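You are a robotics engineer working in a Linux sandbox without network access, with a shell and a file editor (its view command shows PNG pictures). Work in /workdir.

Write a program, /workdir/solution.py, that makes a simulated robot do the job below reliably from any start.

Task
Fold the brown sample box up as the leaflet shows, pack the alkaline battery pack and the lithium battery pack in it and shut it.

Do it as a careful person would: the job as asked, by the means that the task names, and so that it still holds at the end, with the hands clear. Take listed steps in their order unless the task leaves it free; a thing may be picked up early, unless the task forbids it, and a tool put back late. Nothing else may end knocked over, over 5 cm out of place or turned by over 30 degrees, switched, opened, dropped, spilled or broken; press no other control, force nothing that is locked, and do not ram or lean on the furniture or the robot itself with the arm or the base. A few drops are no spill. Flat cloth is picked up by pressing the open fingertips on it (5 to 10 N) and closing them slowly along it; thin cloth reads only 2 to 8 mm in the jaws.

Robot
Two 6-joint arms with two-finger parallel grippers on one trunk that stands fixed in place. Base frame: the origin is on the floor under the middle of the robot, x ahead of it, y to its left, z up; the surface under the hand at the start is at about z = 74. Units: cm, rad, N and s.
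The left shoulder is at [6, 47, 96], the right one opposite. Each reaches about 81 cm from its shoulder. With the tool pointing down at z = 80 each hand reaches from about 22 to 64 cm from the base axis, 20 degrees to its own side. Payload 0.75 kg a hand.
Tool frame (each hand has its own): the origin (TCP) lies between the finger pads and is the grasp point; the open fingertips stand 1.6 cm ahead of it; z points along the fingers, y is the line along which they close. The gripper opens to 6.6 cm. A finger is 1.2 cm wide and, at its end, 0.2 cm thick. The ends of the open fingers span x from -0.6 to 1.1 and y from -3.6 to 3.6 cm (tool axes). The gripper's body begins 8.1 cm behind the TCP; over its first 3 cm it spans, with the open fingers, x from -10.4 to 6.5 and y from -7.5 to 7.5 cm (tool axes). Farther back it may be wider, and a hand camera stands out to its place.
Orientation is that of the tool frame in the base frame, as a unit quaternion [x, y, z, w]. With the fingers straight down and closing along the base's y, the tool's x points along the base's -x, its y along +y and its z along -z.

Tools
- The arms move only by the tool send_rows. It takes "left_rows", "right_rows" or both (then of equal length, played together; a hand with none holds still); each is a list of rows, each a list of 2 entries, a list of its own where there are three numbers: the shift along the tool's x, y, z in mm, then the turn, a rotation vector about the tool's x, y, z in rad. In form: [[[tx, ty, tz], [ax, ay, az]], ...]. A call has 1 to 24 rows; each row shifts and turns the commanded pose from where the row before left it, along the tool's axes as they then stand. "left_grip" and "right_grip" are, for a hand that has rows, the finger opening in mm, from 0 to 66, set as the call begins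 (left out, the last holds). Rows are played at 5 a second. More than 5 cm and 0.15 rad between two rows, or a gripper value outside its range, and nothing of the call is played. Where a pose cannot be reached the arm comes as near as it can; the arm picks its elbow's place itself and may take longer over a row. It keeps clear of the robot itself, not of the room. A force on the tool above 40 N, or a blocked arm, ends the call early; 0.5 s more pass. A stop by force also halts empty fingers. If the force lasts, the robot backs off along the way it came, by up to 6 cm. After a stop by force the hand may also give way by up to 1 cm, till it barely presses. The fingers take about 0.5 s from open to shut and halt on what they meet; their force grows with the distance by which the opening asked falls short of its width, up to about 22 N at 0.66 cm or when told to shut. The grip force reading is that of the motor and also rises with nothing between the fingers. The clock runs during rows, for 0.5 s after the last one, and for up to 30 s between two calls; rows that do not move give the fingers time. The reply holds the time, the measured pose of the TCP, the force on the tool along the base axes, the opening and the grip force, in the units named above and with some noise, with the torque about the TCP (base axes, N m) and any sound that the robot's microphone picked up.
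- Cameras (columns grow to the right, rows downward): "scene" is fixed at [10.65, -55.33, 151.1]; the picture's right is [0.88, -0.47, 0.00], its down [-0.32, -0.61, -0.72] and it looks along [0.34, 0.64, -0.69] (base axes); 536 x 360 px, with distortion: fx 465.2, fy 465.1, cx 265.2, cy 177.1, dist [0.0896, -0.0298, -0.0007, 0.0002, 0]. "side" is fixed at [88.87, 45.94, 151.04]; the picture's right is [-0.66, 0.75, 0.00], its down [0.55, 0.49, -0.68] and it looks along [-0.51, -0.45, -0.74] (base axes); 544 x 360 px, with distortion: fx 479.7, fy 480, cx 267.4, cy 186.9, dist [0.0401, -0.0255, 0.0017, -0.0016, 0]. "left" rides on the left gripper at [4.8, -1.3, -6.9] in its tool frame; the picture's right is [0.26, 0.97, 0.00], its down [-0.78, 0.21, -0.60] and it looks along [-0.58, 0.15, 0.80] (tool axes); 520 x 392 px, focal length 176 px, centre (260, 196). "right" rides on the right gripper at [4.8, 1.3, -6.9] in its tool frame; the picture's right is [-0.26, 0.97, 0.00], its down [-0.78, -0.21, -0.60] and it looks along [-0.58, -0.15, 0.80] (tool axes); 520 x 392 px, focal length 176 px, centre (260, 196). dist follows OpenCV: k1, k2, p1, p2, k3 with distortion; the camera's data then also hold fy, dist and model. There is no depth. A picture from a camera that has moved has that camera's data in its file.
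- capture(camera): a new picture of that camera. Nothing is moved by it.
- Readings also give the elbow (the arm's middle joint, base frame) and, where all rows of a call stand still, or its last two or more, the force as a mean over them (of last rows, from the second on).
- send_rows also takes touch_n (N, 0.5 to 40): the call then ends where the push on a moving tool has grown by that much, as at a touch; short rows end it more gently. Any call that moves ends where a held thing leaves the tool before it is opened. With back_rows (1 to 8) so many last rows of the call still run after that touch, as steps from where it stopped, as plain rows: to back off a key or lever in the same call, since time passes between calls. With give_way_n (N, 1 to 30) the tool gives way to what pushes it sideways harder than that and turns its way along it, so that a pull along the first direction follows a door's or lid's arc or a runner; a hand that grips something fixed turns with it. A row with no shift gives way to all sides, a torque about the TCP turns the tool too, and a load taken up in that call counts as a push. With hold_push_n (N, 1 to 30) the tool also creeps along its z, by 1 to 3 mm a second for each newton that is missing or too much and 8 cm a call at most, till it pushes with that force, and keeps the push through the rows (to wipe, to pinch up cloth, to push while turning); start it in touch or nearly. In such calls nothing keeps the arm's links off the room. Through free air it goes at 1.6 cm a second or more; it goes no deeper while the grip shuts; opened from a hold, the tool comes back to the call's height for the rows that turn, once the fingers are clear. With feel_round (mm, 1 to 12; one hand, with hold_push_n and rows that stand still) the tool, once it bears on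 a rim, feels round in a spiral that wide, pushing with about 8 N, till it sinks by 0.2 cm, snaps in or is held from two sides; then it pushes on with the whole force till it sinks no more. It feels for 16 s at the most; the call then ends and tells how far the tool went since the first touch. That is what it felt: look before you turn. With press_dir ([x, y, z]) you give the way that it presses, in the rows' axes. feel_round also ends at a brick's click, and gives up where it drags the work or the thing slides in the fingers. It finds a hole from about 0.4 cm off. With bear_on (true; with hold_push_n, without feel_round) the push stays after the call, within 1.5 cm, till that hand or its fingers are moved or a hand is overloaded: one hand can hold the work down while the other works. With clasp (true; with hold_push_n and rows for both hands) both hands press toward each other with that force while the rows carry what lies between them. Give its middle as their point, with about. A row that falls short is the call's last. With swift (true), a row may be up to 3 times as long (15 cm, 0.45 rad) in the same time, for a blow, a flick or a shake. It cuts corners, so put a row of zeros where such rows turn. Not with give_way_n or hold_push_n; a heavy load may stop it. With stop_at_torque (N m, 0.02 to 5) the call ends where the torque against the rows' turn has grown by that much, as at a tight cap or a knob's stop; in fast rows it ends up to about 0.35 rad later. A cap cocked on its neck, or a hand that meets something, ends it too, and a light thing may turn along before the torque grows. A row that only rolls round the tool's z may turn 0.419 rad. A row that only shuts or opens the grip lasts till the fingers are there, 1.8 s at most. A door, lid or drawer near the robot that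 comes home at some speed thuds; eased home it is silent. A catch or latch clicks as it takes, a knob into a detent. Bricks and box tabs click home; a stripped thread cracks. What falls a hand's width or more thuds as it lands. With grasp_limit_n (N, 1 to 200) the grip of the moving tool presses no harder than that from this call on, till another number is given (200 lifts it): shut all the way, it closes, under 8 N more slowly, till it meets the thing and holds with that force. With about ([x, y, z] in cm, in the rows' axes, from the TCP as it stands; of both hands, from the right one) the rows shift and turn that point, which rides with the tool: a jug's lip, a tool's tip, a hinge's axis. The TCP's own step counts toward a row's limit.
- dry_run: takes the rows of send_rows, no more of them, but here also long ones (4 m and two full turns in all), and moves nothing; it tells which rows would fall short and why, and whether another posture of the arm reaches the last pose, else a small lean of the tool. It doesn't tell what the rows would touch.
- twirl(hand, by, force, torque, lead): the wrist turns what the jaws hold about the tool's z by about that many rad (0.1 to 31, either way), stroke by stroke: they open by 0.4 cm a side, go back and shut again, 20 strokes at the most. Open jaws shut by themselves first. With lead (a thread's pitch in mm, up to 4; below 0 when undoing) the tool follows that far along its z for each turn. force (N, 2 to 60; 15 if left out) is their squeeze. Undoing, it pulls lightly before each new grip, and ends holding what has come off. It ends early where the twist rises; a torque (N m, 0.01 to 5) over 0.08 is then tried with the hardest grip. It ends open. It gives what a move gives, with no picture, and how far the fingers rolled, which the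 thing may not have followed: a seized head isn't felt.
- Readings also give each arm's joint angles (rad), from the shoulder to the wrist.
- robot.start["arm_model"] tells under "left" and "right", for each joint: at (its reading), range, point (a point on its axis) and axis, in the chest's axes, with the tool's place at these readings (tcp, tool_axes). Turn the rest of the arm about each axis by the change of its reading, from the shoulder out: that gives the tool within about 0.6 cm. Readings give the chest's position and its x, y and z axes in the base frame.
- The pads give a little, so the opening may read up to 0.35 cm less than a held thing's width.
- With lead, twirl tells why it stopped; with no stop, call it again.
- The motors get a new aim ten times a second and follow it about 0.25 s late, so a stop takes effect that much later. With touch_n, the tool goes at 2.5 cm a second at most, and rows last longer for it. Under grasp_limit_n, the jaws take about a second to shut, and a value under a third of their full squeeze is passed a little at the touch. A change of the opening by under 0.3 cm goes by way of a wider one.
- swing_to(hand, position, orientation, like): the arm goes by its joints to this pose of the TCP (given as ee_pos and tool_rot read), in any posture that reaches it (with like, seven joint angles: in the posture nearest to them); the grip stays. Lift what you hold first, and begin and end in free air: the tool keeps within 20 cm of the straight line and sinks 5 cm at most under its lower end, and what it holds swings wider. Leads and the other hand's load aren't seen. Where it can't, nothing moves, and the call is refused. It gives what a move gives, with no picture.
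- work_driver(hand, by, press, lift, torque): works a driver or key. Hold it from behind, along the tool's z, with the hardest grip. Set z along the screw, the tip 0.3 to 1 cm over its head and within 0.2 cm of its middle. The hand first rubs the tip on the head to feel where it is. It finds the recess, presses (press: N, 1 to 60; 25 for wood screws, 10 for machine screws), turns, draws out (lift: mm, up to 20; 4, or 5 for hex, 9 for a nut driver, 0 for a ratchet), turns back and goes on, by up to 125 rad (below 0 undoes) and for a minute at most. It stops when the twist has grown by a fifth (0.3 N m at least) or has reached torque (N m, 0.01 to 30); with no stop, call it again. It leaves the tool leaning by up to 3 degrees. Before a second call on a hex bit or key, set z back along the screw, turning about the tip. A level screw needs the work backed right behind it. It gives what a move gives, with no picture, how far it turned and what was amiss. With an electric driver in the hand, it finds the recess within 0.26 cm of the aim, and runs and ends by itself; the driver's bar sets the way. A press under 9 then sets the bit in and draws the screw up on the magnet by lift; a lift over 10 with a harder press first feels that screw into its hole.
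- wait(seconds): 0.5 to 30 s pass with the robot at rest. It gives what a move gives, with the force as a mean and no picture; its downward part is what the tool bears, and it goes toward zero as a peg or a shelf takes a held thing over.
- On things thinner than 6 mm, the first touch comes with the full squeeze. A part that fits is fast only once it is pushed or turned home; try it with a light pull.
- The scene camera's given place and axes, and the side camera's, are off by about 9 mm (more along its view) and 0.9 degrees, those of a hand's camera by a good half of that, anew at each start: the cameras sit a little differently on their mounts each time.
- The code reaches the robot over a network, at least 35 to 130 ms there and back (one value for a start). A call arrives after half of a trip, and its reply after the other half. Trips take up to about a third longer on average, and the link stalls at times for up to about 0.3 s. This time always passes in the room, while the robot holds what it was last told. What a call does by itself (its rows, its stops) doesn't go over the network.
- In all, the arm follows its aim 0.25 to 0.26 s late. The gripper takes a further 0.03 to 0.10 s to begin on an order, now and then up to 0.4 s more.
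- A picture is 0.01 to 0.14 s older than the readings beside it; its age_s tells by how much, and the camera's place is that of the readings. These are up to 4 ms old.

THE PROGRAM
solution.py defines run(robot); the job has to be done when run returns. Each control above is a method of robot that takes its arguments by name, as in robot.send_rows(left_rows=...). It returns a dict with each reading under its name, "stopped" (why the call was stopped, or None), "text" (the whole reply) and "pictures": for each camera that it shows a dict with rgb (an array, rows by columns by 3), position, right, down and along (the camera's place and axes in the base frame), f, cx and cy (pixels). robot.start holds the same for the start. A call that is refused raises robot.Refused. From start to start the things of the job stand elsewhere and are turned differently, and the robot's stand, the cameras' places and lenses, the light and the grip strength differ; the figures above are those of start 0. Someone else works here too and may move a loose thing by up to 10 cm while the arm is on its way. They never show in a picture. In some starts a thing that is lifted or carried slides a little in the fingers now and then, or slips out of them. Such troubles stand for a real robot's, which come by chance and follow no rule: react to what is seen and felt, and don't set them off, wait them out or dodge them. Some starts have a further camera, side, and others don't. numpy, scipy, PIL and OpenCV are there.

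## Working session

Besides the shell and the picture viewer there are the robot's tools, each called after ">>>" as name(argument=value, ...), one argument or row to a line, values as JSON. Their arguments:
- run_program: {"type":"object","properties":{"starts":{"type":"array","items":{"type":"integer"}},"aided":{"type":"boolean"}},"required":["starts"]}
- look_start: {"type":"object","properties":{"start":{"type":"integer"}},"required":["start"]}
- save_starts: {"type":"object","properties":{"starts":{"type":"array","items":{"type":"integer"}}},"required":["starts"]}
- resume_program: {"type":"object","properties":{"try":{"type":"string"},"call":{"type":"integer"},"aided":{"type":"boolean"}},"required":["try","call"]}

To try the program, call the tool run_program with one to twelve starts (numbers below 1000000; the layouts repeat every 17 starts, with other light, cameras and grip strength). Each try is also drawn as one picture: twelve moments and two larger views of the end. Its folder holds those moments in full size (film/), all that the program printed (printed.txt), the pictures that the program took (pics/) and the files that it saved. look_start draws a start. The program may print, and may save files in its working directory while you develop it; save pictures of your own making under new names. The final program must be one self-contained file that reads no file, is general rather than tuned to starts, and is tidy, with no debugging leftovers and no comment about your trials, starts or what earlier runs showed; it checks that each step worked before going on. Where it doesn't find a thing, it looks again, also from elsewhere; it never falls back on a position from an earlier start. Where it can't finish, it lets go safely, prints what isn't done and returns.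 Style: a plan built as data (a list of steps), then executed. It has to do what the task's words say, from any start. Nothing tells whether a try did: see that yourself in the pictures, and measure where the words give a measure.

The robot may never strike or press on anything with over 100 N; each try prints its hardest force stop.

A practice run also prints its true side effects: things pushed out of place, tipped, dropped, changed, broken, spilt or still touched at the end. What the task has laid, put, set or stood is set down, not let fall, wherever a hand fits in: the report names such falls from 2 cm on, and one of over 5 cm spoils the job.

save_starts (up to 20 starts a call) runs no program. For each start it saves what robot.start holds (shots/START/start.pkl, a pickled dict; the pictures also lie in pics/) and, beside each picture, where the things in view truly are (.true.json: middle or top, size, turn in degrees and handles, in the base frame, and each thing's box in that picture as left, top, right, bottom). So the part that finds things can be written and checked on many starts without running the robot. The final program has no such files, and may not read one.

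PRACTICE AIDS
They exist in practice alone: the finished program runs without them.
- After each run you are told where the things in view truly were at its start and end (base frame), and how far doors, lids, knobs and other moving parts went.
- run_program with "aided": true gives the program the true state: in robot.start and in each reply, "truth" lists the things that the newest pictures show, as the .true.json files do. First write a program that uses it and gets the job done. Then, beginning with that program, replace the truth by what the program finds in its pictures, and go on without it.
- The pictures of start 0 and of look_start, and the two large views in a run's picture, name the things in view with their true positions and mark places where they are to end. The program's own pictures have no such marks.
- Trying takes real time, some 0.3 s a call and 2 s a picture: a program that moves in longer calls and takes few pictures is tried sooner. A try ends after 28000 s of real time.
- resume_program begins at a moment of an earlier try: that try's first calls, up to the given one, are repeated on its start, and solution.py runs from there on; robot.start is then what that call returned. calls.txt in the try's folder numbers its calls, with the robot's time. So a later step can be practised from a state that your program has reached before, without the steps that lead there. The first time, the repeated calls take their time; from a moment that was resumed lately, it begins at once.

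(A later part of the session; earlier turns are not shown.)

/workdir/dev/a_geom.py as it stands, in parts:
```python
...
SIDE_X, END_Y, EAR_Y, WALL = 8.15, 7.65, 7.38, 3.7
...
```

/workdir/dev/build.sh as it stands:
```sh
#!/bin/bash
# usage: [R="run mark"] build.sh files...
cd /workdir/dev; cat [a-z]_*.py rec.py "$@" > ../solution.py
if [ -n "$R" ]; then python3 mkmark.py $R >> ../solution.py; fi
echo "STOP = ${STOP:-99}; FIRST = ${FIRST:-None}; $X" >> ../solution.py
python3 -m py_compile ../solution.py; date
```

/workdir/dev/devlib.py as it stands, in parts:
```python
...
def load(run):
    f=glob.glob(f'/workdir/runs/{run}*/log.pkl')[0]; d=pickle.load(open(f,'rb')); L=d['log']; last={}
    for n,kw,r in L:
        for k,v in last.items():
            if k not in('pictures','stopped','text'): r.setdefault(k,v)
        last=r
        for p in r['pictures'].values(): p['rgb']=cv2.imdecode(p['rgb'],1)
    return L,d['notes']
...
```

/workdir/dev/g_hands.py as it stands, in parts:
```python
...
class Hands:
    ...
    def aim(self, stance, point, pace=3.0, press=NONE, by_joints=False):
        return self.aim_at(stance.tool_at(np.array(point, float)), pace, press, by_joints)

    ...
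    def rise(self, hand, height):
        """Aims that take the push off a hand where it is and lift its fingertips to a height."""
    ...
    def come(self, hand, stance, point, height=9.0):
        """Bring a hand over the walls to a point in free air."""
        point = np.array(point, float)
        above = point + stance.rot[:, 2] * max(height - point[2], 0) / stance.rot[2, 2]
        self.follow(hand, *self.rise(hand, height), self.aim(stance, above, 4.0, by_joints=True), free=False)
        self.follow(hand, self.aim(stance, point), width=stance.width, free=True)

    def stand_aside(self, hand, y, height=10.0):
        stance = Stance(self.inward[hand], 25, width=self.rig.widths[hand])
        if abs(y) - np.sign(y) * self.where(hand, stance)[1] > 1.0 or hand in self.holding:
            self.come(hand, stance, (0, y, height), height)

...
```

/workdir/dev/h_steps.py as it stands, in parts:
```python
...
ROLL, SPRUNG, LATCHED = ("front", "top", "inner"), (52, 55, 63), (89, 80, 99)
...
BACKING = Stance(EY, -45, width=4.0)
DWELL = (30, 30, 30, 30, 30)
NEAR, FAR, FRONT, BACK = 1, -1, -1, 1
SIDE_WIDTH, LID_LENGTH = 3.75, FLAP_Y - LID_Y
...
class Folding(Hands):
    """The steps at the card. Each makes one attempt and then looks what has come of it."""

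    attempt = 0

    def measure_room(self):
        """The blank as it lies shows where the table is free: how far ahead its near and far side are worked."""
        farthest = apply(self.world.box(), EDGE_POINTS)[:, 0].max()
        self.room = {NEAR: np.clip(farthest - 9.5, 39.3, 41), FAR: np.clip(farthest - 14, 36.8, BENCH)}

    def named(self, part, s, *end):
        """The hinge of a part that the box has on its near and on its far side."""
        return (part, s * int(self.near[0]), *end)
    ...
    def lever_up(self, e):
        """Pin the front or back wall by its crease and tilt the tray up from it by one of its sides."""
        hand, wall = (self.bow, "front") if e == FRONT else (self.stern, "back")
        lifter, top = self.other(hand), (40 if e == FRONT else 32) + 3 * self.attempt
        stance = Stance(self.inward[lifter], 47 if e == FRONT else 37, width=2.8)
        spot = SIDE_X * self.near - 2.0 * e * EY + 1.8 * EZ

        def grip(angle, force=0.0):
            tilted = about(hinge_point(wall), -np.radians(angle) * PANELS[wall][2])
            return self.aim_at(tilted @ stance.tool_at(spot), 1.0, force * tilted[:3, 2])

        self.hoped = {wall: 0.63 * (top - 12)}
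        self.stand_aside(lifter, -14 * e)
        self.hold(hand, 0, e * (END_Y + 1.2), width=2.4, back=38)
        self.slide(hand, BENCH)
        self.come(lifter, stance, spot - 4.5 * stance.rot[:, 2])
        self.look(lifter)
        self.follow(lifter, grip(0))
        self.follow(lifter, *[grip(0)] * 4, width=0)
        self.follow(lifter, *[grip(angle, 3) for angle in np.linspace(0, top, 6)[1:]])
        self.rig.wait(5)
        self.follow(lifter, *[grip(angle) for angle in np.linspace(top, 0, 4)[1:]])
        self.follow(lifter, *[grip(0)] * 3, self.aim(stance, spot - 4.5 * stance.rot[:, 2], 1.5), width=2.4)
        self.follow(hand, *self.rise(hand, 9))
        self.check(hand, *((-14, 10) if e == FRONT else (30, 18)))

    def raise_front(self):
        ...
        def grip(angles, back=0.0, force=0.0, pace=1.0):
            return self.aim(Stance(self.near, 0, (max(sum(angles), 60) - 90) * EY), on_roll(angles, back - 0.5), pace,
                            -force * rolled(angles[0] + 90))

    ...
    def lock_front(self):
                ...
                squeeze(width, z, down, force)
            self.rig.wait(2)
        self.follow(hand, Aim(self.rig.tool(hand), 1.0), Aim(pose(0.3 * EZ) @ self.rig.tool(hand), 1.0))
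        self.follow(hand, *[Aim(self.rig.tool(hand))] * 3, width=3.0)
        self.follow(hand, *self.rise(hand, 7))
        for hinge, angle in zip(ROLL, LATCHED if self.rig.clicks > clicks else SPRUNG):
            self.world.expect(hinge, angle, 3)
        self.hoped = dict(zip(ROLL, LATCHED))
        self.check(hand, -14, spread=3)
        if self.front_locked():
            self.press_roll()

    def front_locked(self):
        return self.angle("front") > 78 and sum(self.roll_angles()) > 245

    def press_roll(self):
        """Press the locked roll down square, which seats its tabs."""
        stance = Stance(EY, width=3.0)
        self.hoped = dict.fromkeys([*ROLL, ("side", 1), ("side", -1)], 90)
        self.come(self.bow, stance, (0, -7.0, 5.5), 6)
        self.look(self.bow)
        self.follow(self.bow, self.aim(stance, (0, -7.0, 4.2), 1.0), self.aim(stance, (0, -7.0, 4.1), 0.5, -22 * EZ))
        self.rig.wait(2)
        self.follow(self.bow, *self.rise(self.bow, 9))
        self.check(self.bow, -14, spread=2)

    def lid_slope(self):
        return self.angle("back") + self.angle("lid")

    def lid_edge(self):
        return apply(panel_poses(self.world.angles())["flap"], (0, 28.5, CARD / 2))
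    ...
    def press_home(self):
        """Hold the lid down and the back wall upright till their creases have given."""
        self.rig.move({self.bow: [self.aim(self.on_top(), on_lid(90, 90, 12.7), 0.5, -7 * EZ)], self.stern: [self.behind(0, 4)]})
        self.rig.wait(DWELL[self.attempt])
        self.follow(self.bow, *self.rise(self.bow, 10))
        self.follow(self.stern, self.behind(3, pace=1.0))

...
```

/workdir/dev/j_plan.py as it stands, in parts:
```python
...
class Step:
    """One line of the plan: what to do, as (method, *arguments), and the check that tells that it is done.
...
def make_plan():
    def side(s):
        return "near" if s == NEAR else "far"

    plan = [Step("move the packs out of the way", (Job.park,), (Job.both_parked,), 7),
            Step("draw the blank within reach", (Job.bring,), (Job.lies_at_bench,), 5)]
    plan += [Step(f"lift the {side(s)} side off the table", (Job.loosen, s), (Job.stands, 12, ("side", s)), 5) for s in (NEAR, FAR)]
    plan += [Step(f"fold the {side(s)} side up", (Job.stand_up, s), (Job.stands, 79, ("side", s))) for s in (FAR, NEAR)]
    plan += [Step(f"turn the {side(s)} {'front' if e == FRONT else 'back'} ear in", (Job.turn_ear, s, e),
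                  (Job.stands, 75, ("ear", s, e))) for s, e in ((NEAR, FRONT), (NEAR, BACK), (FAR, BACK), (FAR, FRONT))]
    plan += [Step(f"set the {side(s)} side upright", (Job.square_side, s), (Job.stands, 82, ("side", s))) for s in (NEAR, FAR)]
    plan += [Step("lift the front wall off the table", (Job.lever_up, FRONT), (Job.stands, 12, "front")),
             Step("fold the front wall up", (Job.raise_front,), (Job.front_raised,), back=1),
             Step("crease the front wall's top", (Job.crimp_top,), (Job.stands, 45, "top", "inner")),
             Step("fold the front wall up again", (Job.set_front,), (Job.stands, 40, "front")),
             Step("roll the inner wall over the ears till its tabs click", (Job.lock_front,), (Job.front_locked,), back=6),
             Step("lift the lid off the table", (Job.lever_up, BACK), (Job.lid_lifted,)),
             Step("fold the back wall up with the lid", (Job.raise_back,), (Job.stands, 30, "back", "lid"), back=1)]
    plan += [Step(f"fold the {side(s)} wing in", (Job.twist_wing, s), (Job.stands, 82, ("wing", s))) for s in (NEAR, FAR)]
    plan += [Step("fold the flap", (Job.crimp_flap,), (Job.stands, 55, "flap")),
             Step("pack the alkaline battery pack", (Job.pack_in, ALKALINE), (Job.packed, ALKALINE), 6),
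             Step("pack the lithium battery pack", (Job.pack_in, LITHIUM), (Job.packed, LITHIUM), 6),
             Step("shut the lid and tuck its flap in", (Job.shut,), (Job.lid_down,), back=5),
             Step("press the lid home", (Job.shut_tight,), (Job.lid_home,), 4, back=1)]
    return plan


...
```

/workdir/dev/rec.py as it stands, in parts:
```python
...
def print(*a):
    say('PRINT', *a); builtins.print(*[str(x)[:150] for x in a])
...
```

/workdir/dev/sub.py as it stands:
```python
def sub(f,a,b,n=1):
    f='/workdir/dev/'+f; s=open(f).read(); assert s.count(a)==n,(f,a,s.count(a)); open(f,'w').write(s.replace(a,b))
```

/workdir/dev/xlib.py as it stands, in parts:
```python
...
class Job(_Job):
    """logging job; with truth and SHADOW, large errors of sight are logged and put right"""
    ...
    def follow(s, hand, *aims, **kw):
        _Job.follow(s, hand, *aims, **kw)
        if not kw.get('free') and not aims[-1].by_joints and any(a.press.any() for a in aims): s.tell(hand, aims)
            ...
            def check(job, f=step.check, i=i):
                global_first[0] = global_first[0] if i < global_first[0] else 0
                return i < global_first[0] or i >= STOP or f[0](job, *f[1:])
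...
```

View /workdir/v/a.png

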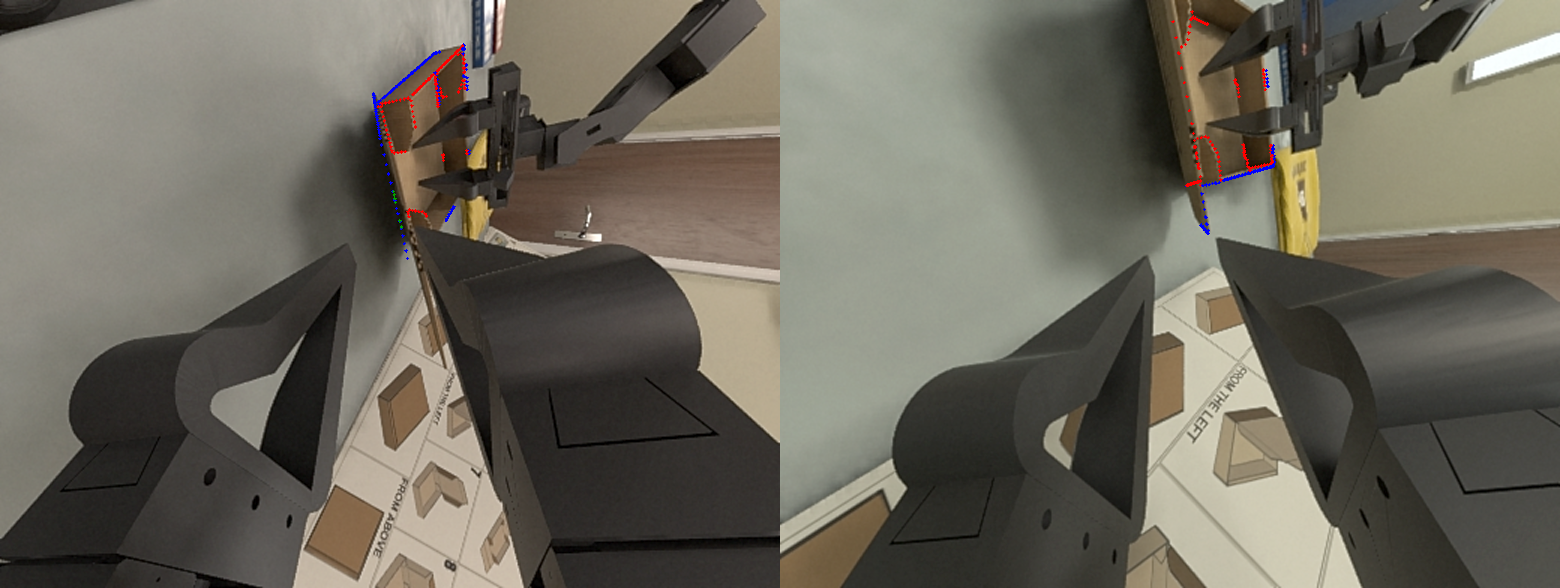

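```bash
cd /workdir/dev; python3 - <<'E'
from sub import *
f='h_steps.py'
sub(f,"""        self.follow(lifter, *[grip(angle) for angle in np.linspace(top, 0, 4)[1:]])
        self.follow(lifter, *[grip(0)] * 3, self.aim(stance, spot - 4.5 * stance.rot[:, 2], 1.5), width=2.4)
        self.follow(hand, *self.rise(hand, 9))
        self.check(hand, *((-14, 10) if e == FRONT else (30, 18)))
""","""        self.follow(lifter, grip(0.6 * top))
        self.stand_aside(hand, *aside)
        self.follow(lifter, grip(0.3 * top), grip(0))
        self.follow(lifter, *[grip(0)] * 3, self.aim(stance, spot - 4.5 * stance.rot[:, 2], 1.5), width=2.4)
        self.check(hand, *aside)
""")
sub(f,"""        hand, wall = (self.bow, "front") if e == FRONT else (self.stern, "back")
""","""        hand, wall, aside = (self.bow, "front", (-14, 10)) if e == FRONT else (self.stern, "back", (30, 18))
""")
sub(f,"e * (END_Y + 1.2)","e * (END_Y + 1.1)")
sub(f,"""        self.check(hand, -14, spread=3)
        if self.front_locked():
            self.press_roll()
""","""        self.check(hand, -14, spread=3)
        self.seated = False
""")
sub(f,"    attempt = 0\n","    attempt, seated = 0, False\n")
sub(f,"""        self.hoped = dict.fromkeys([*ROLL, ("side", 1), ("side", -1)], 90)
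        self.come(self.bow, stance, (0, -7.0, 5.5), 6)
""","""        self.hoped = dict.fromkeys([*ROLL, ("side", 1), ("side", -1)], 90)
        self.stand_aside(self.stern, 30, 20)
        self.come(self.bow, stance, (0, -7.0, 5.5))
""")
sub(f,"""        self.check(self.bow, -14, spread=2)
""","""        self.check(self.bow, -14, spread=2)
        self.seated = True

    def roll_seated(self):
        return self.seated and self.front_locked()
""")
sub(f,"DWELL[self.attempt]","30"); sub(f,"DWELL = (30, 30, 30, 30, 30)\n","")
sub('j_plan.py',"""(Job.stands, 30, "back", "lid"), back=1)]""","""(Job.stands, 30, "back", "lid"), back=1),
             Step("press the front wall's roll down square", (Job.press_roll,), (Job.roll_seated,), back=3)]""")
E
python3 m2.py 6 21 | sed -E 's/ t=[0-9]+//' | cut -c1-170 | tail -9; python3 - <<'E'
import pickle,glob,collections
L=pickle.load(open(glob.glob('/workdir/runs/052_start27/log.pkl')[0],'rb'))['log']
print(collections.Counter((n,tuple(r['pictures'])) for n,k,r in L))
E
X="SHADOW = False" ./build.sh xlib.py; df -h /workdir | tail -1
```

```text
6 lever_up(-1,) hands:7.8 rbox:0.8(f3-('ear', 1, 1)#160)
6 raise_front() hands:4.9 rbox:1.0(f3-('ear', 1, 1)#171)
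6 crimp_top() hands:4.3 lbox:0.4(f3-inner#188) rbox:1.0(f3-('ear', -1, 1)#179)
6 set_front() hands:5.7 lbox:0.7(f3-inner#196) rbox:1.3(f3-('ear', -1, 1)#192)
6 lock_front() hands:4.2 lbox:-1.6(f3-inner#237) rbox:1.3(f3-('ear', -1, 1)#202)
6 lever_up(1,) hands:7.6 lbox:1.3(f3-top#261) rbox:1.3(f3-('ear', -1, 1)#248)
6 raise_back() hands:4.1
6 press_roll() hands:26.3
6 twist_wing(1,) hands:13.8 lbox:1.0(f3-('side', -1)#283) rbox:-1.6(f3-flap#291)
Counter({('send_rows', ()): 258, ('capture', ('left',)): 62, ('capture', ('right',)): 36, ('wait', ()): 18, ('capture', ('scene',)): 2, ('capture', ('side',)): 2, ('start', ('right',)): 1})
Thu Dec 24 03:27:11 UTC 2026
/dev/vda        252G  3.0G   79G   4% /
```

>>> run_program(
  starts=[34,35,36,37,38,39,40,43,46,47,48,50],
  aided=true,
)

```text
start 34: the program ran to its end; ended at 1496 s after 769 calls; force stops 0; side effects: lithium pack on the floor; lithium pack was dropped, not set down; lithium battery pack was let fall 73 cm into its place; picture: runs/053_start34/film.png
truly, at the start (base frame, cm): brown sample box middle [48.7, -0.5, 74.1], turned -163.0 degrees; alkaline battery pack middle [38.2, 23.4, 74.9], turned -89.0 degrees; brown sample box inside top [48.7, -0.7, 74.3], turned -163.0 degrees; lithium battery pack middle [55.3, 24.1, 74.9], turned -143.0 degrees; brown sample box right side middle [39.1, -3.4, 74.1], turned to 0.0 degrees (shut 90.0, open 0.0); brown sample box right back ear middle [41.9, -12.5, 74.1], turned to 0.0 degrees (shut 90.0, open 0.0); brown sample box right front ear middle [36.3, 5.8, 74.1], turned to 0.0 degrees (shut 90.0, open 0.0); brown sample box right lid wing middle [45.4, -21.2, 74.1], turned to 0.0 degrees (shut 90.0, open 0.0); brown sample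 box back wall middle [51.4, -9.7, 74.1], turned to -0.0 degrees (shut 90.0, open 0.0); brown sample box front wall middle [45.9, 8.6, 74.1], turned to -0.0 degrees (shut 90.0, open 0.0); brown sample box lid middle [54.1, -18.3, 74.1], turned to -0.0 degrees (shut 90.0, open 0.0); brown sample box wall top middle [45.3, 10.7, 74.1], turned to 0.0 degrees (shut 90.0, open 0.0); brown sample box inner wall middle [44.7, 12.7, 74.1], turned to 0.0 degrees (shut 90.0, open 0.0); brown sample box left side middle [58.3, 2.4, 74.1], turned to 0.0 degrees (shut 90.0, open 0.0); brown sample box left back ear middle [61.0, -6.7, 74.1], turned to 0.0 degrees (shut 90.0, open 0.0); brown sample box lid flap middle [56.5, -26.5, 74.1], turned to 0.0 degrees (shut 90.0, open 0.0)
truly, at the end (base frame, cm): brown sample box middle [35.9, -10.1, 74.1], turned 150.0 degrees; alkaline battery pack middle [33.0, -8.5, 75.2], turned -120.0 degrees; brown sample box inside top [35.8, -10.2, 74.3], turned 150.0 degrees; lithium battery pack middle [25.6, 22.4, 0.9], turned -1.0 degrees; brown sample box left back ear middle [37.5, -19.5, 76.0], turned to 89.0 degrees (shut 90.0, open 0.0); brown sample box left side middle [43.0, -14.1, 76.0], turned to 89.1 degrees (shut 90.0, open 0.0); brown sample box left lid wing middle [34.2, -28.7, 80.3], turned to 89.0 degrees (shut 90.0, open 0.0); brown sample box wall top middle [39.6, -3.7, 77.8], turned to 91.6 degrees (shut 90.0, open 0.0); brown sample box back wall middle [31.3, -18.2, 75.0], turned to 27.2 degrees (shut 90.0, open 0.0); brown sample box lid middle [27.3, -25.2, 78.9], turned to -1.5 degrees (shut 90.0, open 0.0); brown sample box inner wall middle [39.4, -4.0, 76.0], turned to 87.3 degrees (shut 90.0, open 0.0);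 brown sample box right back ear middle [27.0, -13.5, 76.0], turned to 87.5 degrees (shut 90.0, open 0.0); brown sample box front wall middle [39.7, -3.4, 76.0], turned to 89.2 degrees (shut 90.0, open 0.0); brown sample box lid flap middle [24.1, -30.7, 83.4], turned to 67.1 degrees (shut 90.0, open 0.0); brown sample box right lid wing middle [20.7, -21.0, 80.3], turned to 87.8 degrees (shut 90.0, open 0.0); brown sample box right side middle [28.8, -6.0, 76.0], turned to 89.6 degrees (shut 90.0, open 0.0)
truly, parts that move: brown sample box right side turns from 90 (shut) to 0 (open) degrees: 0 at the start, 0 to 151.5 on the way, 89.6 at the end; brown sample box right back ear turns from 90 (shut) to 0 (open) degrees: 0 at the start, -48.1 to 150.7 on the way, 87.5 at the end; brown sample box right front ear turns from 90 (shut) to 0 (open) degrees: 0 at the start, -48.2 to 154.2 on the way, 89.5 at the end; brown sample box right lid wing turns from 90 (shut) to 0 (open) degrees: 0 at the start, 0 to 149.2 on the way, 87.8 at the end; brown sample box back wall turns from 90 (shut) to 0 (open) degrees: -0 at the start, -0.9 to 90.7 on the way, 27.2 at the end; brown sample box front wall turns from 90 (shut) to 0 (open) degrees: -0 at the start, -0.2 to 91.3 on the way, 89.2 at the end; brown sample box lid turns from 90 (shut) to 0 (open) degrees: -0 at the start, -9.2 to 11.6 on the way, -1.5 at the end; brown sample box wall top turns from 90 (shut) to 0 (open) degrees: 0 at the start, 0 to 98.6 on the way, 91.6 at the end
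pack the lithium battery pack: the box is not where it was
pack the lithium battery pack: the blue pack cannot be gripped
pack the lithium battery pack: a move was stopped: out of reach
pack the lithium battery pack: a move was stopped: out of reach
pack the lithium battery pack: a move was stopped: out of reach
pack the lithium battery pack: a move was stopped: out of reach
STOPPED 6 attempts were in vain ['pack the lithium battery pack']

start 35: the program ran to its end; ended at 1145 s after 568 calls; force stops 0; side effects: none; picture: runs/053_start35/film.png
truly, at the start (base frame, cm): brown sample box middle [39.4, -12.5, 74.1], turned 158.0 degrees; alkaline battery pack middle [33.2, 9.8, 74.9], turned 153.0 degrees; brown sample box inside top [39.4, -12.7, 74.3], turned 158.0 degrees; lithium battery pack middle [45.1, 14.9, 74.9], turned -114.0 degrees; brown sample box back wall middle [35.9, -21.4, 74.1], turned to -0.0 degrees (shut 90.0, open 0.0); brown sample box left back ear middle [45.2, -25.0, 74.1], turned to 0.0 degrees (shut 90.0, open 0.0); brown sample box right back ear middle [26.6, -17.6, 74.1], turned to 0.0 degrees (shut 90.0, open 0.0); brown sample box lid middle [32.6, -29.7, 74.1], turned to 0.0 degrees (shut 90.0, open 0.0); brown sample box left side middle [48.7, -16.2, 74.1], turned to 0.0 degrees (shut 90.0, open 0.0); brown sample box right side middle [30.1, -8.8, 74.1], turned to 0.0 degrees (shut 90.0, open 0.0); brown sample box left lid wing middle [40.9, -33.3, 74.1], turned to 0.0 degrees (shut 90.0, open 0.0); brown sample box right lid wing middle [24.0, -26.6, 74.1], turned to 0.0 degrees (shut 90.0, open 0.0); brown sample box front wall middle [42.9, -3.6, 74.1], turned to -0.0 degrees (shut 90.0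, open 0.0); brown sample box right front ear middle [33.7, 0.1, 74.1], turned to 0.0 degrees (shut 90.0, open 0.0); brown sample box wall top middle [43.7, -1.6, 74.1], turned to 0.0 degrees (shut 90.0, open 0.0); brown sample box left front ear middle [52.2, -7.3, 74.1], turned to 0.0 degrees (shut 90.0, open 0.0)
truly, at the end (base frame, cm): brown sample box inside top [38.0, 1.9, 74.3], turned -178.0 degrees; brown sample box wall top middle [37.7, 9.4, 77.8], turned to 92.5 degrees (shut 90.0, open 0.0); brown sample box front wall middle [37.7, 9.7, 76.0], turned to 89.2 degrees (shut 90.0, open 0.0); brown sample box inner wall middle [37.8, 9.0, 76.0], turned to 86.4 degrees (shut 90.0, open 0.0); brown sample box lid flap middle [37.8, 8.6, 75.8], turned to 84.9 degrees (shut 90.0, open 0.0); brown sample box back wall middle [38.2, -5.7, 76.0], turned to 87.8 degrees (shut 90.0, open 0.0); brown sample box lid middle [38.0, 1.4, 77.5], turned to 94.6 degrees (shut 90.0, open 0.0); brown sample box left side middle [46.1, 2.3, 76.0], turned to 89.4 degrees (shut 90.0, open 0.0); brown sample box left lid wing middle [45.7, 1.8, 76.2], turned to 87.2 degrees (shut 90.0, open 0.0); brown sample box right side middle [29.8, 1.8, 76.0], turned to 89.6 degrees (shut 90.0, open 0.0); brown sample box right lid wing middle [30.2, 1.4, 76.2], turned to 87.0 degrees (shut 90.0, open 0.0); box leaflet middle [69.4, -13.0, 87.3], turned -85.0 degrees; yellow t-shirt middle [61.5, 31.9, 75.1], its own corners (two of the hem, then the upper outer ends) [[73.5, 34.3, 75.3], [73.3, 27.8, 74.9], [64.7, 24.9, 74.9], [64.8, 39.2, 75.1]], the middle of its top edge [74.0, 32.2, 74.8], 27% lying open
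truly, parts that move: brown sample box back wall turns from 90 (shut) to 0 (open) degrees: -0 at the start, -0.7 to 90.7 on the way, 87.8 at the end; brown sample box left back ear turns from 90 (shut) to 0 (open) degrees: 0 at the start, -29.8 to 154.6 on the way, 89.3 at the end; brown sample box right back ear turns from 90 (shut) to 0 (open) degrees: 0 at the start, -60.7 to 154.5 on the way, 90.1 at the end; brown sample box lid turns from 90 (shut) to 0 (open) degrees: 0 at the start, -13.3 to 94.6 on the way, 94.6 at the end; brown sample box left side turns from 90 (shut) to 0 (open) degrees: 0 at the start, -0.6 to 147 on the way, 89.4 at the end; brown sample box right side turns from 90 (shut) to 0 (open) degrees: 0 at the start, 0 to 155.1 on the way, 89.6 at the end; brown sample box left lid wing turns from 90 (shut) to 0 (open) degrees: 0 at the start, 0 to 148.4 on the way, 87.2 at the end; brown sample box right lid wing turns from 90 (shut) to 0 (open) degrees: 0 at the start, 0 to 147.7 on the way, 87 at the end
DONE #564 t1140 37.9 2.1 -178 | F:89 T:92 I:86 B:88 L:95 P:85 s+:90 w+:87 e++:90 e+-:89 s-:89 w-:87 e-+:89 e--:89

start 36: the program ran to its end; ended at 1131 s after 564 calls; force stops 0; side effects: none; picture: runs/053_start36/film.png
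truly, at the start (base frame, cm): brown sample box middle [42.9, -11.7, 74.1], turned 178.0 degrees; alkaline battery pack middle [36.4, 9.3, 74.9], turned -173.0 degrees; brown sample box inside top [42.9, -11.9, 74.3], turned 178.0 degrees; lithium battery pack middle [54.0, 10.8, 74.9], turned 22.0 degrees; brown sample box right back ear middle [32.5, -20.7, 74.1], turned to 0.0 degrees (shut 90.0, open 0.0); brown sample box back wall middle [42.5, -21.2, 74.1], turned to -0.0 degrees (shut 90.0, open 0.0); brown sample box right side middle [32.9, -11.3, 74.1], turned to 0.0 degrees (shut 90.0, open 0.0); brown sample box right lid wing middle [33.0, -30.1, 74.1], turned to 0.0 degrees (shut 90.0, open 0.0); brown sample box lid middle [42.1, -30.2, 74.1], turned to -0.0 degrees (shut 90.0, open 0.0); brown sample box left back ear middle [52.5, -21.6, 74.1], turned to 0.0 degrees (shut 90.0, open 0.0); brown sample box left side middle [52.9, -12.1, 74.1], turned to 0.0 degrees (shut 90.0, open 0.0); brown sample box front wall middle [43.3, -2.2, 74.1], turned to -0.0 degrees (shut 90.0, open 0.0); brown sample box right front ear middle [33.3, -1.7, 74.1], turned to 0.0 degrees (shut 90.0, open 0.0); box leaflet middle [64.2, -18.7, 87.3], turned -94.0 degrees; brown sample box wall top middle [43.4, 0.0, 74.1], turned to 0.0 degrees (shut 90.0, open 0.0); brown sample box left lid wing middle [51.2, -30.9, 74.1], turned to 0.0 degrees (shut 90.0, open 0.0)
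truly, at the end (base frame, cm): brown sample box inside top [37.1, 2.0, 74.3], turned 180.0 degrees; brown sample box wall top middle [37.2, 9.5, 77.8], turned to 90.8 degrees (shut 90.0, open 0.0); brown sample box front wall middle [37.2, 9.9, 76.0], turned to 89.2 degrees (shut 90.0, open 0.0); brown sample box inner wall middle [37.2, 9.2, 76.0], turned to 88.1 degrees (shut 90.0, open 0.0); brown sample box lid flap middle [37.2, 8.8, 75.7], turned to 86.7 degrees (shut 90.0, open 0.0); brown sample box back wall middle [37.1, -5.5, 76.0], turned to 89.3 degrees (shut 90.0, open 0.0); brown sample box lid middle [37.1, 1.6, 77.5], turned to 93.4 degrees (shut 90.0, open 0.0); brown sample box left side middle [45.3, 2.2, 76.0], turned to 89.3 degrees (shut 90.0, open 0.0); brown sample box left lid wing middle [44.9, 1.8, 76.1], turned to 88.1 degrees (shut 90.0, open 0.0); brown sample box right lid wing middle [29.4, 1.8, 76.1], turned to 88.3 degrees (shut 90.0, open 0.0); brown sample box right side middle [29.0, 2.2, 76.0], turned to 89.3 degrees (shut 90.0, open 0.0); box leaflet middle [64.2, -18.7, 87.3], turned -94.0 degrees; yellow t-shirt middle [55.9, 33.2, 75.1], its own corners (two of the hem, then the upper outer ends) [[68.1, 33.0, 75.3], [66.5, 26.5, 74.9], [57.5, 25.6, 74.9], [60.6, 39.6, 75.1]], the middle of its top edge [68.2, 30.7, 74.9], 27% lying open
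truly, parts that move: brown sample box right back ear turns from 90 (shut) to 0 (open) degrees: 0 at the start, -66.5 to 155 on the way, 89.4 at the end; brown sample box back wall turns from 90 (shut) to 0 (open) degrees: -0 at the start, -0.1 to 90.7 on the way, 89.3 at the end; brown sample box right side turns from 90 (shut) to 0 (open) degrees: 0 at the start, 0 to 156.9 on the way, 89.3 at the end; brown sample box right lid wing turns from 90 (shut) to 0 (open) degrees: 0 at the start, 0 to 149.7 on the way, 88.3 at the end; brown sample box lid turns from 90 (shut) to 0 (open) degrees: -0 at the start, -8.7 to 93.4 on the way, 93.4 at the end; brown sample box left back ear turns from 90 (shut) to 0 (open) degrees: 0 at the start, -28.3 to 154.8 on the way, 90.1 at the end; brown sample box left side turns from 90 (shut) to 0 (open) degrees: 0 at the start, -1 to 146.7 on the way, 89.3 at the end; brown sample box front wall turns from 90 (shut) to 0 (open) degrees: -0 at the start, -0.2 to 90.9 on the way, 89.2 at the end
DONE #560 t1128 37.1 2.2 180 | F:89 T:91 I:88 B:89 L:93 P:87 s+:89 w+:88 e++:89 e+-:90 s-:89 w-:88 e-+:90 e--:89

start 37: the program ran to its end; ended at 1155 s after 556 calls; force stops 0; side effects: none; picture: runs/053_start37/film.png
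truly, at the start (base frame, cm): brown sample box middle [41.1, -12.2, 74.1], turned 157.0 degrees; alkaline battery pack middle [34.0, 19.9, 74.9], turned 176.0 degrees; brown sample box inside top [41.0, -12.3, 74.3], turned 157.0 degrees; lithium battery pack middle [51.3, 19.6, 74.9], turned 74.0 degrees; brown sample box back wall middle [37.4, -20.9, 74.1], turned to -0.0 degrees (shut 90.0, open 0.0); brown sample box right side middle [31.9, -8.3, 74.1], turned to 0.0 degrees (shut 90.0, open 0.0); brown sample box right back ear middle [28.3, -17.0, 74.1], turned to 0.0 degrees (shut 90.0, open 0.0); brown sample box left side middle [50.4, -16.0, 74.1], turned to 0.0 degrees (shut 90.0, open 0.0); brown sample box front wall middle [44.8, -3.4, 74.1], turned to -0.0 degrees (shut 90.0, open 0.0); brown sample box left back ear middle [46.7, -24.7, 74.1], turned to 0.0 degrees (shut 90.0, open 0.0); brown sample box wall top middle [45.6, -1.3, 74.1], turned to 0.0 degrees (shut 90.0, open 0.0); brown sample box right front ear middle [35.6, 0.6, 74.1], turned to 0.0 degrees (shut 90.0, open 0.0); brown sample box lid middle [34.0, -29.2, 74.1], turned to -0.0 degrees (shut 90.0, open 0.0); brown sample box left front ear middle [54.0, -7.2, 74.1], turned to 0.0 degrees (shut 90.0, open 0.0); brown sample box inner wall middle [46.5, 0.6, 74.1], turned to 0.0 degrees (shut 90.0, open 0.0); brown sample box right lid wing middle [25.5, -26.0, 74.1], turned to 0.0 degrees (shut 90.0, open 0.0)
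truly, at the end (base frame, cm): brown sample box inside top [37.4, 2.2, 74.3], turned -177.0 degrees; brown sample box wall top middle [37.0, 9.7, 77.8], turned to 92.1 degrees (shut 90.0, open 0.0); brown sample box lid flap middle [37.0, 8.8, 76.7], turned to 85.4 degrees (shut 90.0, open 0.0); brown sample box front wall middle [36.9, 10.0, 76.0], turned to 89.2 degrees (shut 90.0, open 0.0); brown sample box inner wall middle [37.0, 9.3, 76.0], turned to 86.8 degrees (shut 90.0, open 0.0); brown sample box back wall middle [37.9, -5.4, 76.0], turned to 85.7 degrees (shut 90.0, open 0.0); brown sample box lid middle [37.4, 1.6, 78.0], turned to 93.2 degrees (shut 90.0, open 0.0); brown sample box left lid wing middle [45.2, 2.3, 76.6], turned to 87.5 degrees (shut 90.0, open 0.0); brown sample box right lid wing middle [29.7, 1.4, 76.6], turned to 87.8 degrees (shut 90.0, open 0.0); brown sample box left side middle [45.6, 2.8, 76.0], turned to 89.3 degrees (shut 90.0, open 0.0); brown sample box right side middle [29.2, 1.9, 76.0], turned to 89.4 degrees (shut 90.0, open 0.0); box leaflet middle [65.1, -9.2, 87.3], turned -91.0 degrees; yellow t-shirt middle [56.5, 37.0, 75.1], its own corners (two of the hem, then the upper outer ends) [[68.5, 39.3, 75.3], [68.2, 32.6, 74.9], [59.5, 29.9, 74.9], [59.8, 44.2, 75.1]], the middle of its top edge [69.0, 37.0, 75.0], 28% lying open
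truly, parts that move: brown sample box back wall turns from 90 (shut) to 0 (open) degrees: -0 at the start, -0.9 to 90.7 on the way, 85.7 at the end; brown sample box right side turns from 90 (shut) to 0 (open) degrees: 0 at the start, 0 to 150.9 on the way, 89.4 at the end; brown sample box right back ear turns from 90 (shut) to 0 (open) degrees: 0 at the start, -45.8 to 152.6 on the way, 89.1 at the end; brown sample box left side turns from 90 (shut) to 0 (open) degrees: 0 at the start, -0.1 to 144.9 on the way, 89.3 at the end; brown sample box front wall turns from 90 (shut) to 0 (open) degrees: -0 at the start, -0.1 to 90.7 on the way, 89.2 at the end; brown sample box left back ear turns from 90 (shut) to 0 (open) degrees: 0 at the start, -24.8 to 153.7 on the way, 89.1 at the end; brown sample box wall top turns from 90 (shut) to 0 (open) degrees: 0 at the start, 0 to 101.9 on the way, 92.1 at the end; brown sample box right front ear turns from 90 (shut) to 0 (open) degrees: 0 at the start, -45.9 to 153.4 on the way, 89.4 at the end
DONE #552 t1152 37.4 2.3 -177 | F:89 T:92 I:87 B:86 L:93 P:85 s+:89 w+:88 e++:89 e+-:89 s-:89 w-:88 e-+:89 e--:89

start 38: the program ran to its end; ended at 1071 s after 550 calls; force stops 0; side effects: none; picture: runs/053_start38/film.png
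truly, at the start (base frame, cm): brown sample box middle [44.8, -20.5, 74.1], turned 179.0 degrees; alkaline battery pack middle [38.7, 22.7, 74.9], turned -105.0 degrees; brown sample box inside top [44.8, -20.7, 74.3], turned 179.0 degrees; lithium battery pack middle [35.2, 10.5, 74.9], turned 166.0 degrees; brown sample box right side middle [34.8, -20.4, 74.1], turned to 0.0 degrees (shut 90.0, open 0.0); brown sample box right front ear middle [34.9, -10.8, 74.1], turned to 0.0 degrees (shut 90.0, open 0.0); brown sample box right back ear middle [34.7, -29.8, 74.1], turned to 0.0 degrees (shut 90.0, open 0.0); brown sample box front wall middle [44.9, -11.0, 74.1], turned to -0.0 degrees (shut 90.0, open 0.0); brown sample box back wall middle [44.7, -30.0, 74.1], turned to -0.0 degrees (shut 90.0, open 0.0); brown sample box wall top middle [44.9, -8.8, 74.1], turned to 0.0 degrees (shut 90.0, open 0.0); brown sample box inner wall middle [44.9, -6.6, 74.1], turned to 0.0 degrees (shut 90.0, open 0.0); brown sample box left side middle [54.8, -20.6, 74.1], turned to 0.0 degrees (shut 90.0, open 0.0); brown sample box right lid wing middle [35.5, -39.2, 74.1], turned to 0.0 degrees (shut 90.0, open 0.0); brown sample box left front ear middle [54.9, -11.0, 74.1], turned to 0.0 degrees (shut 90.0, open 0.0); brown sample box left back ear middle [54.6, -30.0, 74.1], turned to 0.0 degrees (shut 90.0, open 0.0); brown sample box lid middle [44.6, -39.0, 74.1], turned to -0.0 degrees (shut 90.0, open 0.0)
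truly, at the end (base frame, cm): brown sample box inside top [38.1, 1.2, 74.3], turned -180.0 degrees; brown sample box wall top middle [38.1, 8.7, 77.8], turned to 92.2 degrees (shut 90.0, open 0.0); brown sample box front wall middle [38.1, 9.0, 76.0], turned to 89.2 degrees (shut 90.0, open 0.0); brown sample box lid flap middle [38.1, 7.8, 76.3], turned to 84.4 degrees (shut 90.0, open 0.0); brown sample box inner wall middle [38.1, 8.3, 76.0], turned to 86.7 degrees (shut 90.0, open 0.0); brown sample box back wall middle [38.2, -6.4, 76.0], turned to 85.9 degrees (shut 90.0, open 0.0); brown sample box lid middle [38.1, 0.6, 77.8], turned to 94.5 degrees (shut 90.0, open 0.0); brown sample box left lid wing middle [45.9, 0.9, 76.4], turned to 88.7 degrees (shut 90.0, open 0.0); brown sample box left side middle [46.3, 1.4, 76.0], turned to 89.4 degrees (shut 90.0, open 0.0); brown sample box right lid wing middle [30.4, 0.8, 76.4], turned to 87.6 degrees (shut 90.0, open 0.0); brown sample box right side middle [30.0, 1.3, 76.0], turned to 89.6 degrees (shut 90.0, open 0.0); box leaflet middle [69.5, -19.7, 87.3], turned -91.0 degrees; yellow t-shirt middle [61.5, 31.9, 75.1], its own corners (two of the hem, then the upper outer ends) [[73.5, 34.3, 75.3], [73.3, 27.8, 74.9], [64.7, 24.9, 74.9], [64.8, 39.2, 75.1]], the middle of its top edge [74.0, 32.2, 74.8], 27% lying open
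truly, parts that move: brown sample box right side turns from 90 (shut) to 0 (open) degrees: 0 at the start, 0 to 148.5 on the way, 89.6 at the end; brown sample box right front ear turns from 90 (shut) to 0 (open) degrees: 0 at the start, -36.7 to 151.5 on the way, 89.4 at the end; brown sample box right back ear turns from 90 (shut) to 0 (open) degrees: 0 at the start, -36.7 to 153.2 on the way, 89.1 at the end; brown sample box front wall turns from 90 (shut) to 0 (open) degrees: -0 at the start, -0.2 to 90.8 on the way, 89.2 at the end; brown sample box back wall turns from 90 (shut) to 0 (open) degrees: -0 at the start, -0.1 to 90.7 on the way, 85.9 at the end; brown sample box wall top turns from 90 (shut) to 0 (open) degrees: 0 at the start, -0.3 to 98.7 on the way, 92.2 at the end; brown sample box inner wall turns from 90 (shut) to 0 (open) degrees: 0 at the start, 0 to 106.4 on the way, 86.7 at the end; brown sample box left side turns from 90 (shut) to 0 (open) degrees: 0 at the start, 0 to 146.9 on the way, 89.4 at the end
DONE #546 t1067 38.1 1.3 -180 | F:89 T:92 I:87 B:86 L:94 P:84 s+:90 w+:88 e++:89 e+-:89 s-:89 w-:89 e-+:89 e--:89

start 39: the program ran to its end; ended at 375 s after 183 calls; force stops 0; side effects: none; picture: runs/053_start39/film.png
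truly, at the start (base frame, cm): brown sample box middle [33.8, -14.9, 74.1], turned 1.0 degrees; alkaline battery pack middle [31.4, 23.9, 74.9], turned -98.0 degrees; brown sample box inside top [33.8, -14.7, 74.3], turned 1.0 degrees; lithium battery pack middle [45.2, 20.2, 74.9], turned -84.0 degrees; brown sample box lid flap middle [33.4, 12.2, 74.1], turned to 0.0 degrees (shut 90.0, open 0.0); brown sample box lid middle [33.5, 3.6, 74.1], turned to -0.0 degrees (shut 90.0, open 0.0); brown sample box right lid wing middle [42.6, 4.0, 74.1], turned to 0.0 degrees (shut 90.0, open 0.0); brown sample box left lid wing middle [24.4, 3.7, 74.1], turned to 0.0 degrees (shut 90.0, open 0.0); brown sample box left side middle [23.7, -15.0, 74.1], turned to 0.0 degrees (shut 90.0, open 0.0); brown sample box front wall middle [33.9, -24.4, 74.1], turned to -0.0 degrees (shut 90.0, open 0.0); brown sample box back wall middle [33.6, -5.4, 74.1], turned to -0.0 degrees (shut 90.0, open 0.0); brown sample box wall top middle [33.9, -26.6, 74.1], turned to 0.0 degrees (shut 90.0, open 0.0); brown sample box right side middle [43.8, -14.8, 74.1], turned to 0.0 degrees (shut 90.0, open 0.0); brown sample box left front ear middle [23.9, -24.6, 74.1], turned to 0.0 degrees (shut 90.0, open 0.0); brown sample box left back ear middle [23.6, -5.6, 74.1], turned to 0.0 degrees (shut 90.0, open 0.0); brown sample box inner wall middle [33.9, -28.8, 74.1], turned to 0.0 degrees (shut 90.0, open 0.0)
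truly, at the end (base frame, cm): brown sample box middle [34.6, -0.7, 74.1], turned -16.0 degrees; alkaline battery pack middle [32.9, 46.6, 74.9], turned 0.0 degrees; brown sample box inside top [34.7, -0.5, 74.3], turned -16.0 degrees; lithium battery pack middle [32.6, 38.6, 74.9], turned 0.0 degrees; brown sample box back wall middle [37.2, 8.5, 74.2], turned to 2.4 degrees (shut 90.0, open 0.0); brown sample box right back ear middle [46.8, 5.6, 74.2], turned to 1.1 degrees (shut 90.0, open 0.0); brown sample box left back ear middle [27.7, 11.1, 74.8], turned to 0.9 degrees (shut 90.0, open 0.0); brown sample box inner wall middle [30.8, -14.0, 74.2], turned to -0.0 degrees (shut 90.0, open 0.0); brown sample box wall top middle [31.4, -12.0, 74.2], turned to 0.6 degrees (shut 90.0, open 0.0); brown sample box lid middle [39.7, 17.1, 74.4], turned to -1.7 degrees (shut 90.0, open 0.0); brown sample box right side middle [44.3, -3.5, 74.2], turned to 0.5 degrees (shut 90.0, open 0.0); brown sample box front wall middle [32.0, -9.9, 74.2], turned to 0.3 degrees (shut 90.0, open 0.0); brown sample box left side middle [25.1, 2.0, 74.8], turned to 20.4 degrees (shut 90.0, open 0.0); brown sample box right lid wing middle [48.5, 14.9, 74.4], turned to 0.2 degrees (shut 90.0, open 0.0); brown sample box right front ear middle [41.6, -12.7, 74.2], turned to 0.2 degrees (shut 90.0, open 0.0); brown sample box left lid wing middle [31.1, 19.9, 74.4], turned to 1.2 degrees (shut 90.0, open 0.0)
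truly, parts that move: brown sample box lid flap turns from 90 (shut) to 0 (open) degrees: 0 at the start, 0 to 0.3 on the way, 0.3 at the end; brown sample box lid turns from 90 (shut) to 0 (open) degrees: -0 at the start, -1.8 to 6.4 on the way, -1.7 at the end; brown sample box right lid wing turns from 90 (shut) to 0 (open) degrees: 0 at the start, 0 to 0.3 on the way, 0.2 at the end; brown sample box left lid wing turns from 90 (shut) to 0 (open) degrees: 0 at the start, 0 to 4.5 on the way, 1.2 at the end; brown sample box left side turns from 90 (shut) to 0 (open) degrees: 0 at the start, 0 to 50.6 on the way, 20.4 at the end; brown sample box front wall turns from 90 (shut) to 0 (open) degrees: -0 at the start, -0.1 to 3 on the way, 0.3 at the end; brown sample box back wall turns from 90 (shut) to 0 (open) degrees: -0 at the start, -0.1 to 17.4 on the way, 2.4 at the end; brown sample box wall top turns from 90 (shut) to 0 (open) degrees: 0 at the start, 0 to 0.8 on the way, 0.6 at the end
STOPPED 4 attempts were in vain ['fold the far side up']

start 40: the program ran to its end; ended at 1328 s after 617 calls; force stops 0; side effects: none; picture: runs/053_start40/film.png
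truly, at the start (base frame, cm): brown sample box middle [43.4, -2.2, 74.1], turned -176.0 degrees; alkaline battery pack middle [34.4, 30.0, 74.9], turned 106.0 degrees; brown sample box inside top [43.4, -2.4, 74.3], turned -176.0 degrees; lithium battery pack middle [49.7, 22.7, 74.9], turned 64.0 degrees; brown sample box right back ear middle [34.1, -12.4, 74.1], turned to 0.0 degrees (shut 90.0, open 0.0); brown sample box right side middle [33.4, -2.9, 74.1], turned to 0.0 degrees (shut 90.0, open 0.0); brown sample box back wall middle [44.1, -11.7, 74.1], turned to -0.0 degrees (shut 90.0, open 0.0); brown sample box right lid wing middle [35.7, -21.6, 74.1], turned to 0.0 degrees (shut 90.0, open 0.0); brown sample box right front ear middle [32.8, 6.6, 74.1], turned to 0.0 degrees (shut 90.0, open 0.0); brown sample box lid middle [44.8, -20.7, 74.1], turned to -0.0 degrees (shut 90.0, open 0.0); brown sample box front wall middle [42.7, 7.3, 74.1], turned to -0.0 degrees (shut 90.0, open 0.0); brown sample box wall top middle [42.6, 9.5, 74.1], turned to 0.0 degrees (shut 90.0, open 0.0); brown sample box left back ear middle [54.0, -10.9, 74.1], turned to 0.0 degrees (shut 90.0, open 0.0); brown sample box left side middle [53.4, -1.5, 74.1], turned to 0.0 degrees (shut 90.0, open 0.0); brown sample box inner wall middle [42.4, 11.6, 74.1], turned to 0.0 degrees (shut 90.0, open 0.0); brown sample box left lid wing middle [53.8, -20.3, 74.1], turned to 0.0 degrees (shut 90.0, open 0.0)
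truly, at the end (base frame, cm): brown sample box inside top [37.8, 4.4, 74.3], turned -177.0 degrees; brown sample box wall top middle [37.4, 11.9, 77.8], turned to 93.3 degrees (shut 90.0, open 0.0); brown sample box lid flap middle [37.4, 11.1, 77.0], turned to 86.0 degrees (shut 90.0, open 0.0); brown sample box front wall middle [37.3, 12.3, 76.0], turned to 89.2 degrees (shut 90.0, open 0.0); brown sample box inner wall middle [37.4, 11.6, 76.0], turned to 85.6 degrees (shut 90.0, open 0.0); brown sample box back wall middle [38.2, -3.2, 76.0], turned to 85.5 degrees (shut 90.0, open 0.0); brown sample box lid middle [37.8, 3.8, 78.1], turned to 92.1 degrees (shut 90.0, open 0.0); brown sample box right lid wing middle [30.0, 3.7, 76.8], turned to 87.4 degrees (shut 90.0, open 0.0); brown sample box left lid wing middle [45.5, 4.5, 76.8], turned to 87.5 degrees (shut 90.0, open 0.0); brown sample box right side middle [29.6, 4.2, 76.0], turned to 90.2 degrees (shut 90.0, open 0.0); brown sample box left side middle [45.9, 5.0, 76.0], turned to 90.3 degrees (shut 90.0, open 0.0); box leaflet middle [68.5, -14.2, 87.3], turned -89.0 degrees; yellow t-shirt middle [61.5, 41.9, 75.1], its own corners (two of the hem, then the upper outer ends) [[73.5, 44.3, 75.3], [73.3, 37.8, 74.9], [64.7, 34.9, 74.9], [64.8, 49.2, 75.1]], the middle of its top edge [74.0, 42.2, 74.8], 27% lying open
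truly, parts that move: brown sample box right back ear turns from 90 (shut) to 0 (open) degrees: 0 at the start, -38.1 to 152.4 on the way, 89.1 at the end; brown sample box right side turns from 90 (shut) to 0 (open) degrees: 0 at the start, 0 to 148.9 on the way, 90.2 at the end; brown sample box back wall turns from 90 (shut) to 0 (open) degrees: -0 at the start, -0.8 to 90.7 on the way, 85.5 at the end; brown sample box right lid wing turns from 90 (shut) to 0 (open) degrees: 0 at the start, 0 to 149.2 on the way, 87.4 at the end; brown sample box right front ear turns from 90 (shut) to 0 (open) degrees: 0 at the start, -38.2 to 152.7 on the way, 89.5 at the end; brown sample box lid turns from 90 (shut) to 0 (open) degrees: -0 at the start, -10.7 to 92.1 on the way, 92.1 at the end; brown sample box front wall turns from 90 (shut) to 0 (open) degrees: -0 at the start, -0.2 to 90.8 on the way, 89.2 at the end; brown sample box wall top turns from 90 (shut) to 0 (open) degrees: 0 at the start, 0 to 99 on the way, 93.3 at the end
DONE #613 t1324 37.7 4.6 -177 | F:89 T:93 I:86 B:86 L:92 P:86 s+:90 w+:87 e++:89 e+-:90 s-:90 w-:88 e-+:89 e--:90

start 43: the program ran to its end; ended at 1139 s after 557 calls; force stops 0; side effects: none; picture: runs/053_start43/film.png
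truly, at the start (base frame, cm): brown sample box middle [43.9, -8.9, 74.1], turned 159.0 degrees; alkaline battery pack middle [45.5, 14.6, 74.9], turned -46.0 degrees; brown sample box inside top [43.8, -9.0, 74.3], turned 159.0 degrees; lithium battery pack middle [58.8, 21.3, 74.9], turned 162.0 degrees; brown sample box right back ear middle [31.2, -14.2, 74.1], turned to 0.0 degrees (shut 90.0, open 0.0); brown sample box back wall middle [40.5, -17.8, 74.1], turned to -0.0 degrees (shut 90.0, open 0.0); brown sample box right lid wing middle [28.7, -23.2, 74.1], turned to 0.0 degrees (shut 90.0, open 0.0); brown sample box right side middle [34.5, -5.3, 74.1], turned to 0.0 degrees (shut 90.0, open 0.0); brown sample box lid middle [37.3, -26.2, 74.1], turned to -0.0 degrees (shut 90.0, open 0.0); brown sample box right front ear middle [37.9, 3.6, 74.1], turned to 0.0 degrees (shut 90.0, open 0.0); brown sample box inner wall middle [48.8, 4.1, 74.1], turned to 0.0 degrees (shut 90.0, open 0.0); brown sample box left back ear middle [49.9, -21.2, 74.1], turned to 0.0 degrees (shut 90.0, open 0.0); brown sample box lid flap middle [34.3, -34.2, 74.1], turned to 0.0 degrees (shut 90.0, open 0.0); brown sample box wall top middle [48.0, 2.1, 74.1], turned to 0.0 degrees (shut 90.0, open 0.0); brown sample box left lid wing middle [45.7, -29.7, 74.1], turned to 0.0 degrees (shut 90.0, open 0.0); brown sample box front wall middle [47.2, 0.0, 74.1], turned to -0.0 degrees (shut 90.0, open 0.0)
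truly, at the end (base frame, cm): brown sample box inside top [37.7, 2.4, 74.3], turned -180.0 degrees; brown sample box wall top middle [37.6, 9.9, 77.8], turned to 91.4 degrees (shut 90.0, open 0.0); brown sample box front wall middle [37.6, 10.3, 76.0], turned to 89.2 degrees (shut 90.0, open 0.0); brown sample box inner wall middle [37.6, 9.5, 76.0], turned to 87.5 degrees (shut 90.0, open 0.0); brown sample box lid flap middle [37.6, 9.2, 75.7], turned to 86.8 degrees (shut 90.0, open 0.0); brown sample box back wall middle [37.7, -5.1, 76.0], turned to 89.4 degrees (shut 90.0, open 0.0); brown sample box lid middle [37.7, 2.0, 77.5], turned to 93.3 degrees (shut 90.0, open 0.0); brown sample box left lid wing middle [45.4, 2.2, 76.1], turned to 90.0 degrees (shut 90.0, open 0.0); brown sample box left side middle [45.8, 2.6, 76.0], turned to 89.3 degrees (shut 90.0, open 0.0); brown sample box right lid wing middle [29.9, 2.2, 76.1], turned to 87.7 degrees (shut 90.0, open 0.0); brown sample box right side middle [29.5, 2.5, 76.0], turned to 89.3 degrees (shut 90.0, open 0.0); box leaflet middle [68.5, -14.8, 87.3], turned -88.0 degrees; yellow t-shirt middle [61.5, 37.0, 75.1], its own corners (two of the hem, then the upper outer ends) [[73.5, 39.4, 75.3], [73.3, 32.8, 74.9], [64.7, 30.0, 74.9], [64.8, 44.2, 75.1]], the middle of its top edge [74.0, 37.2, 74.8], 27% lying open
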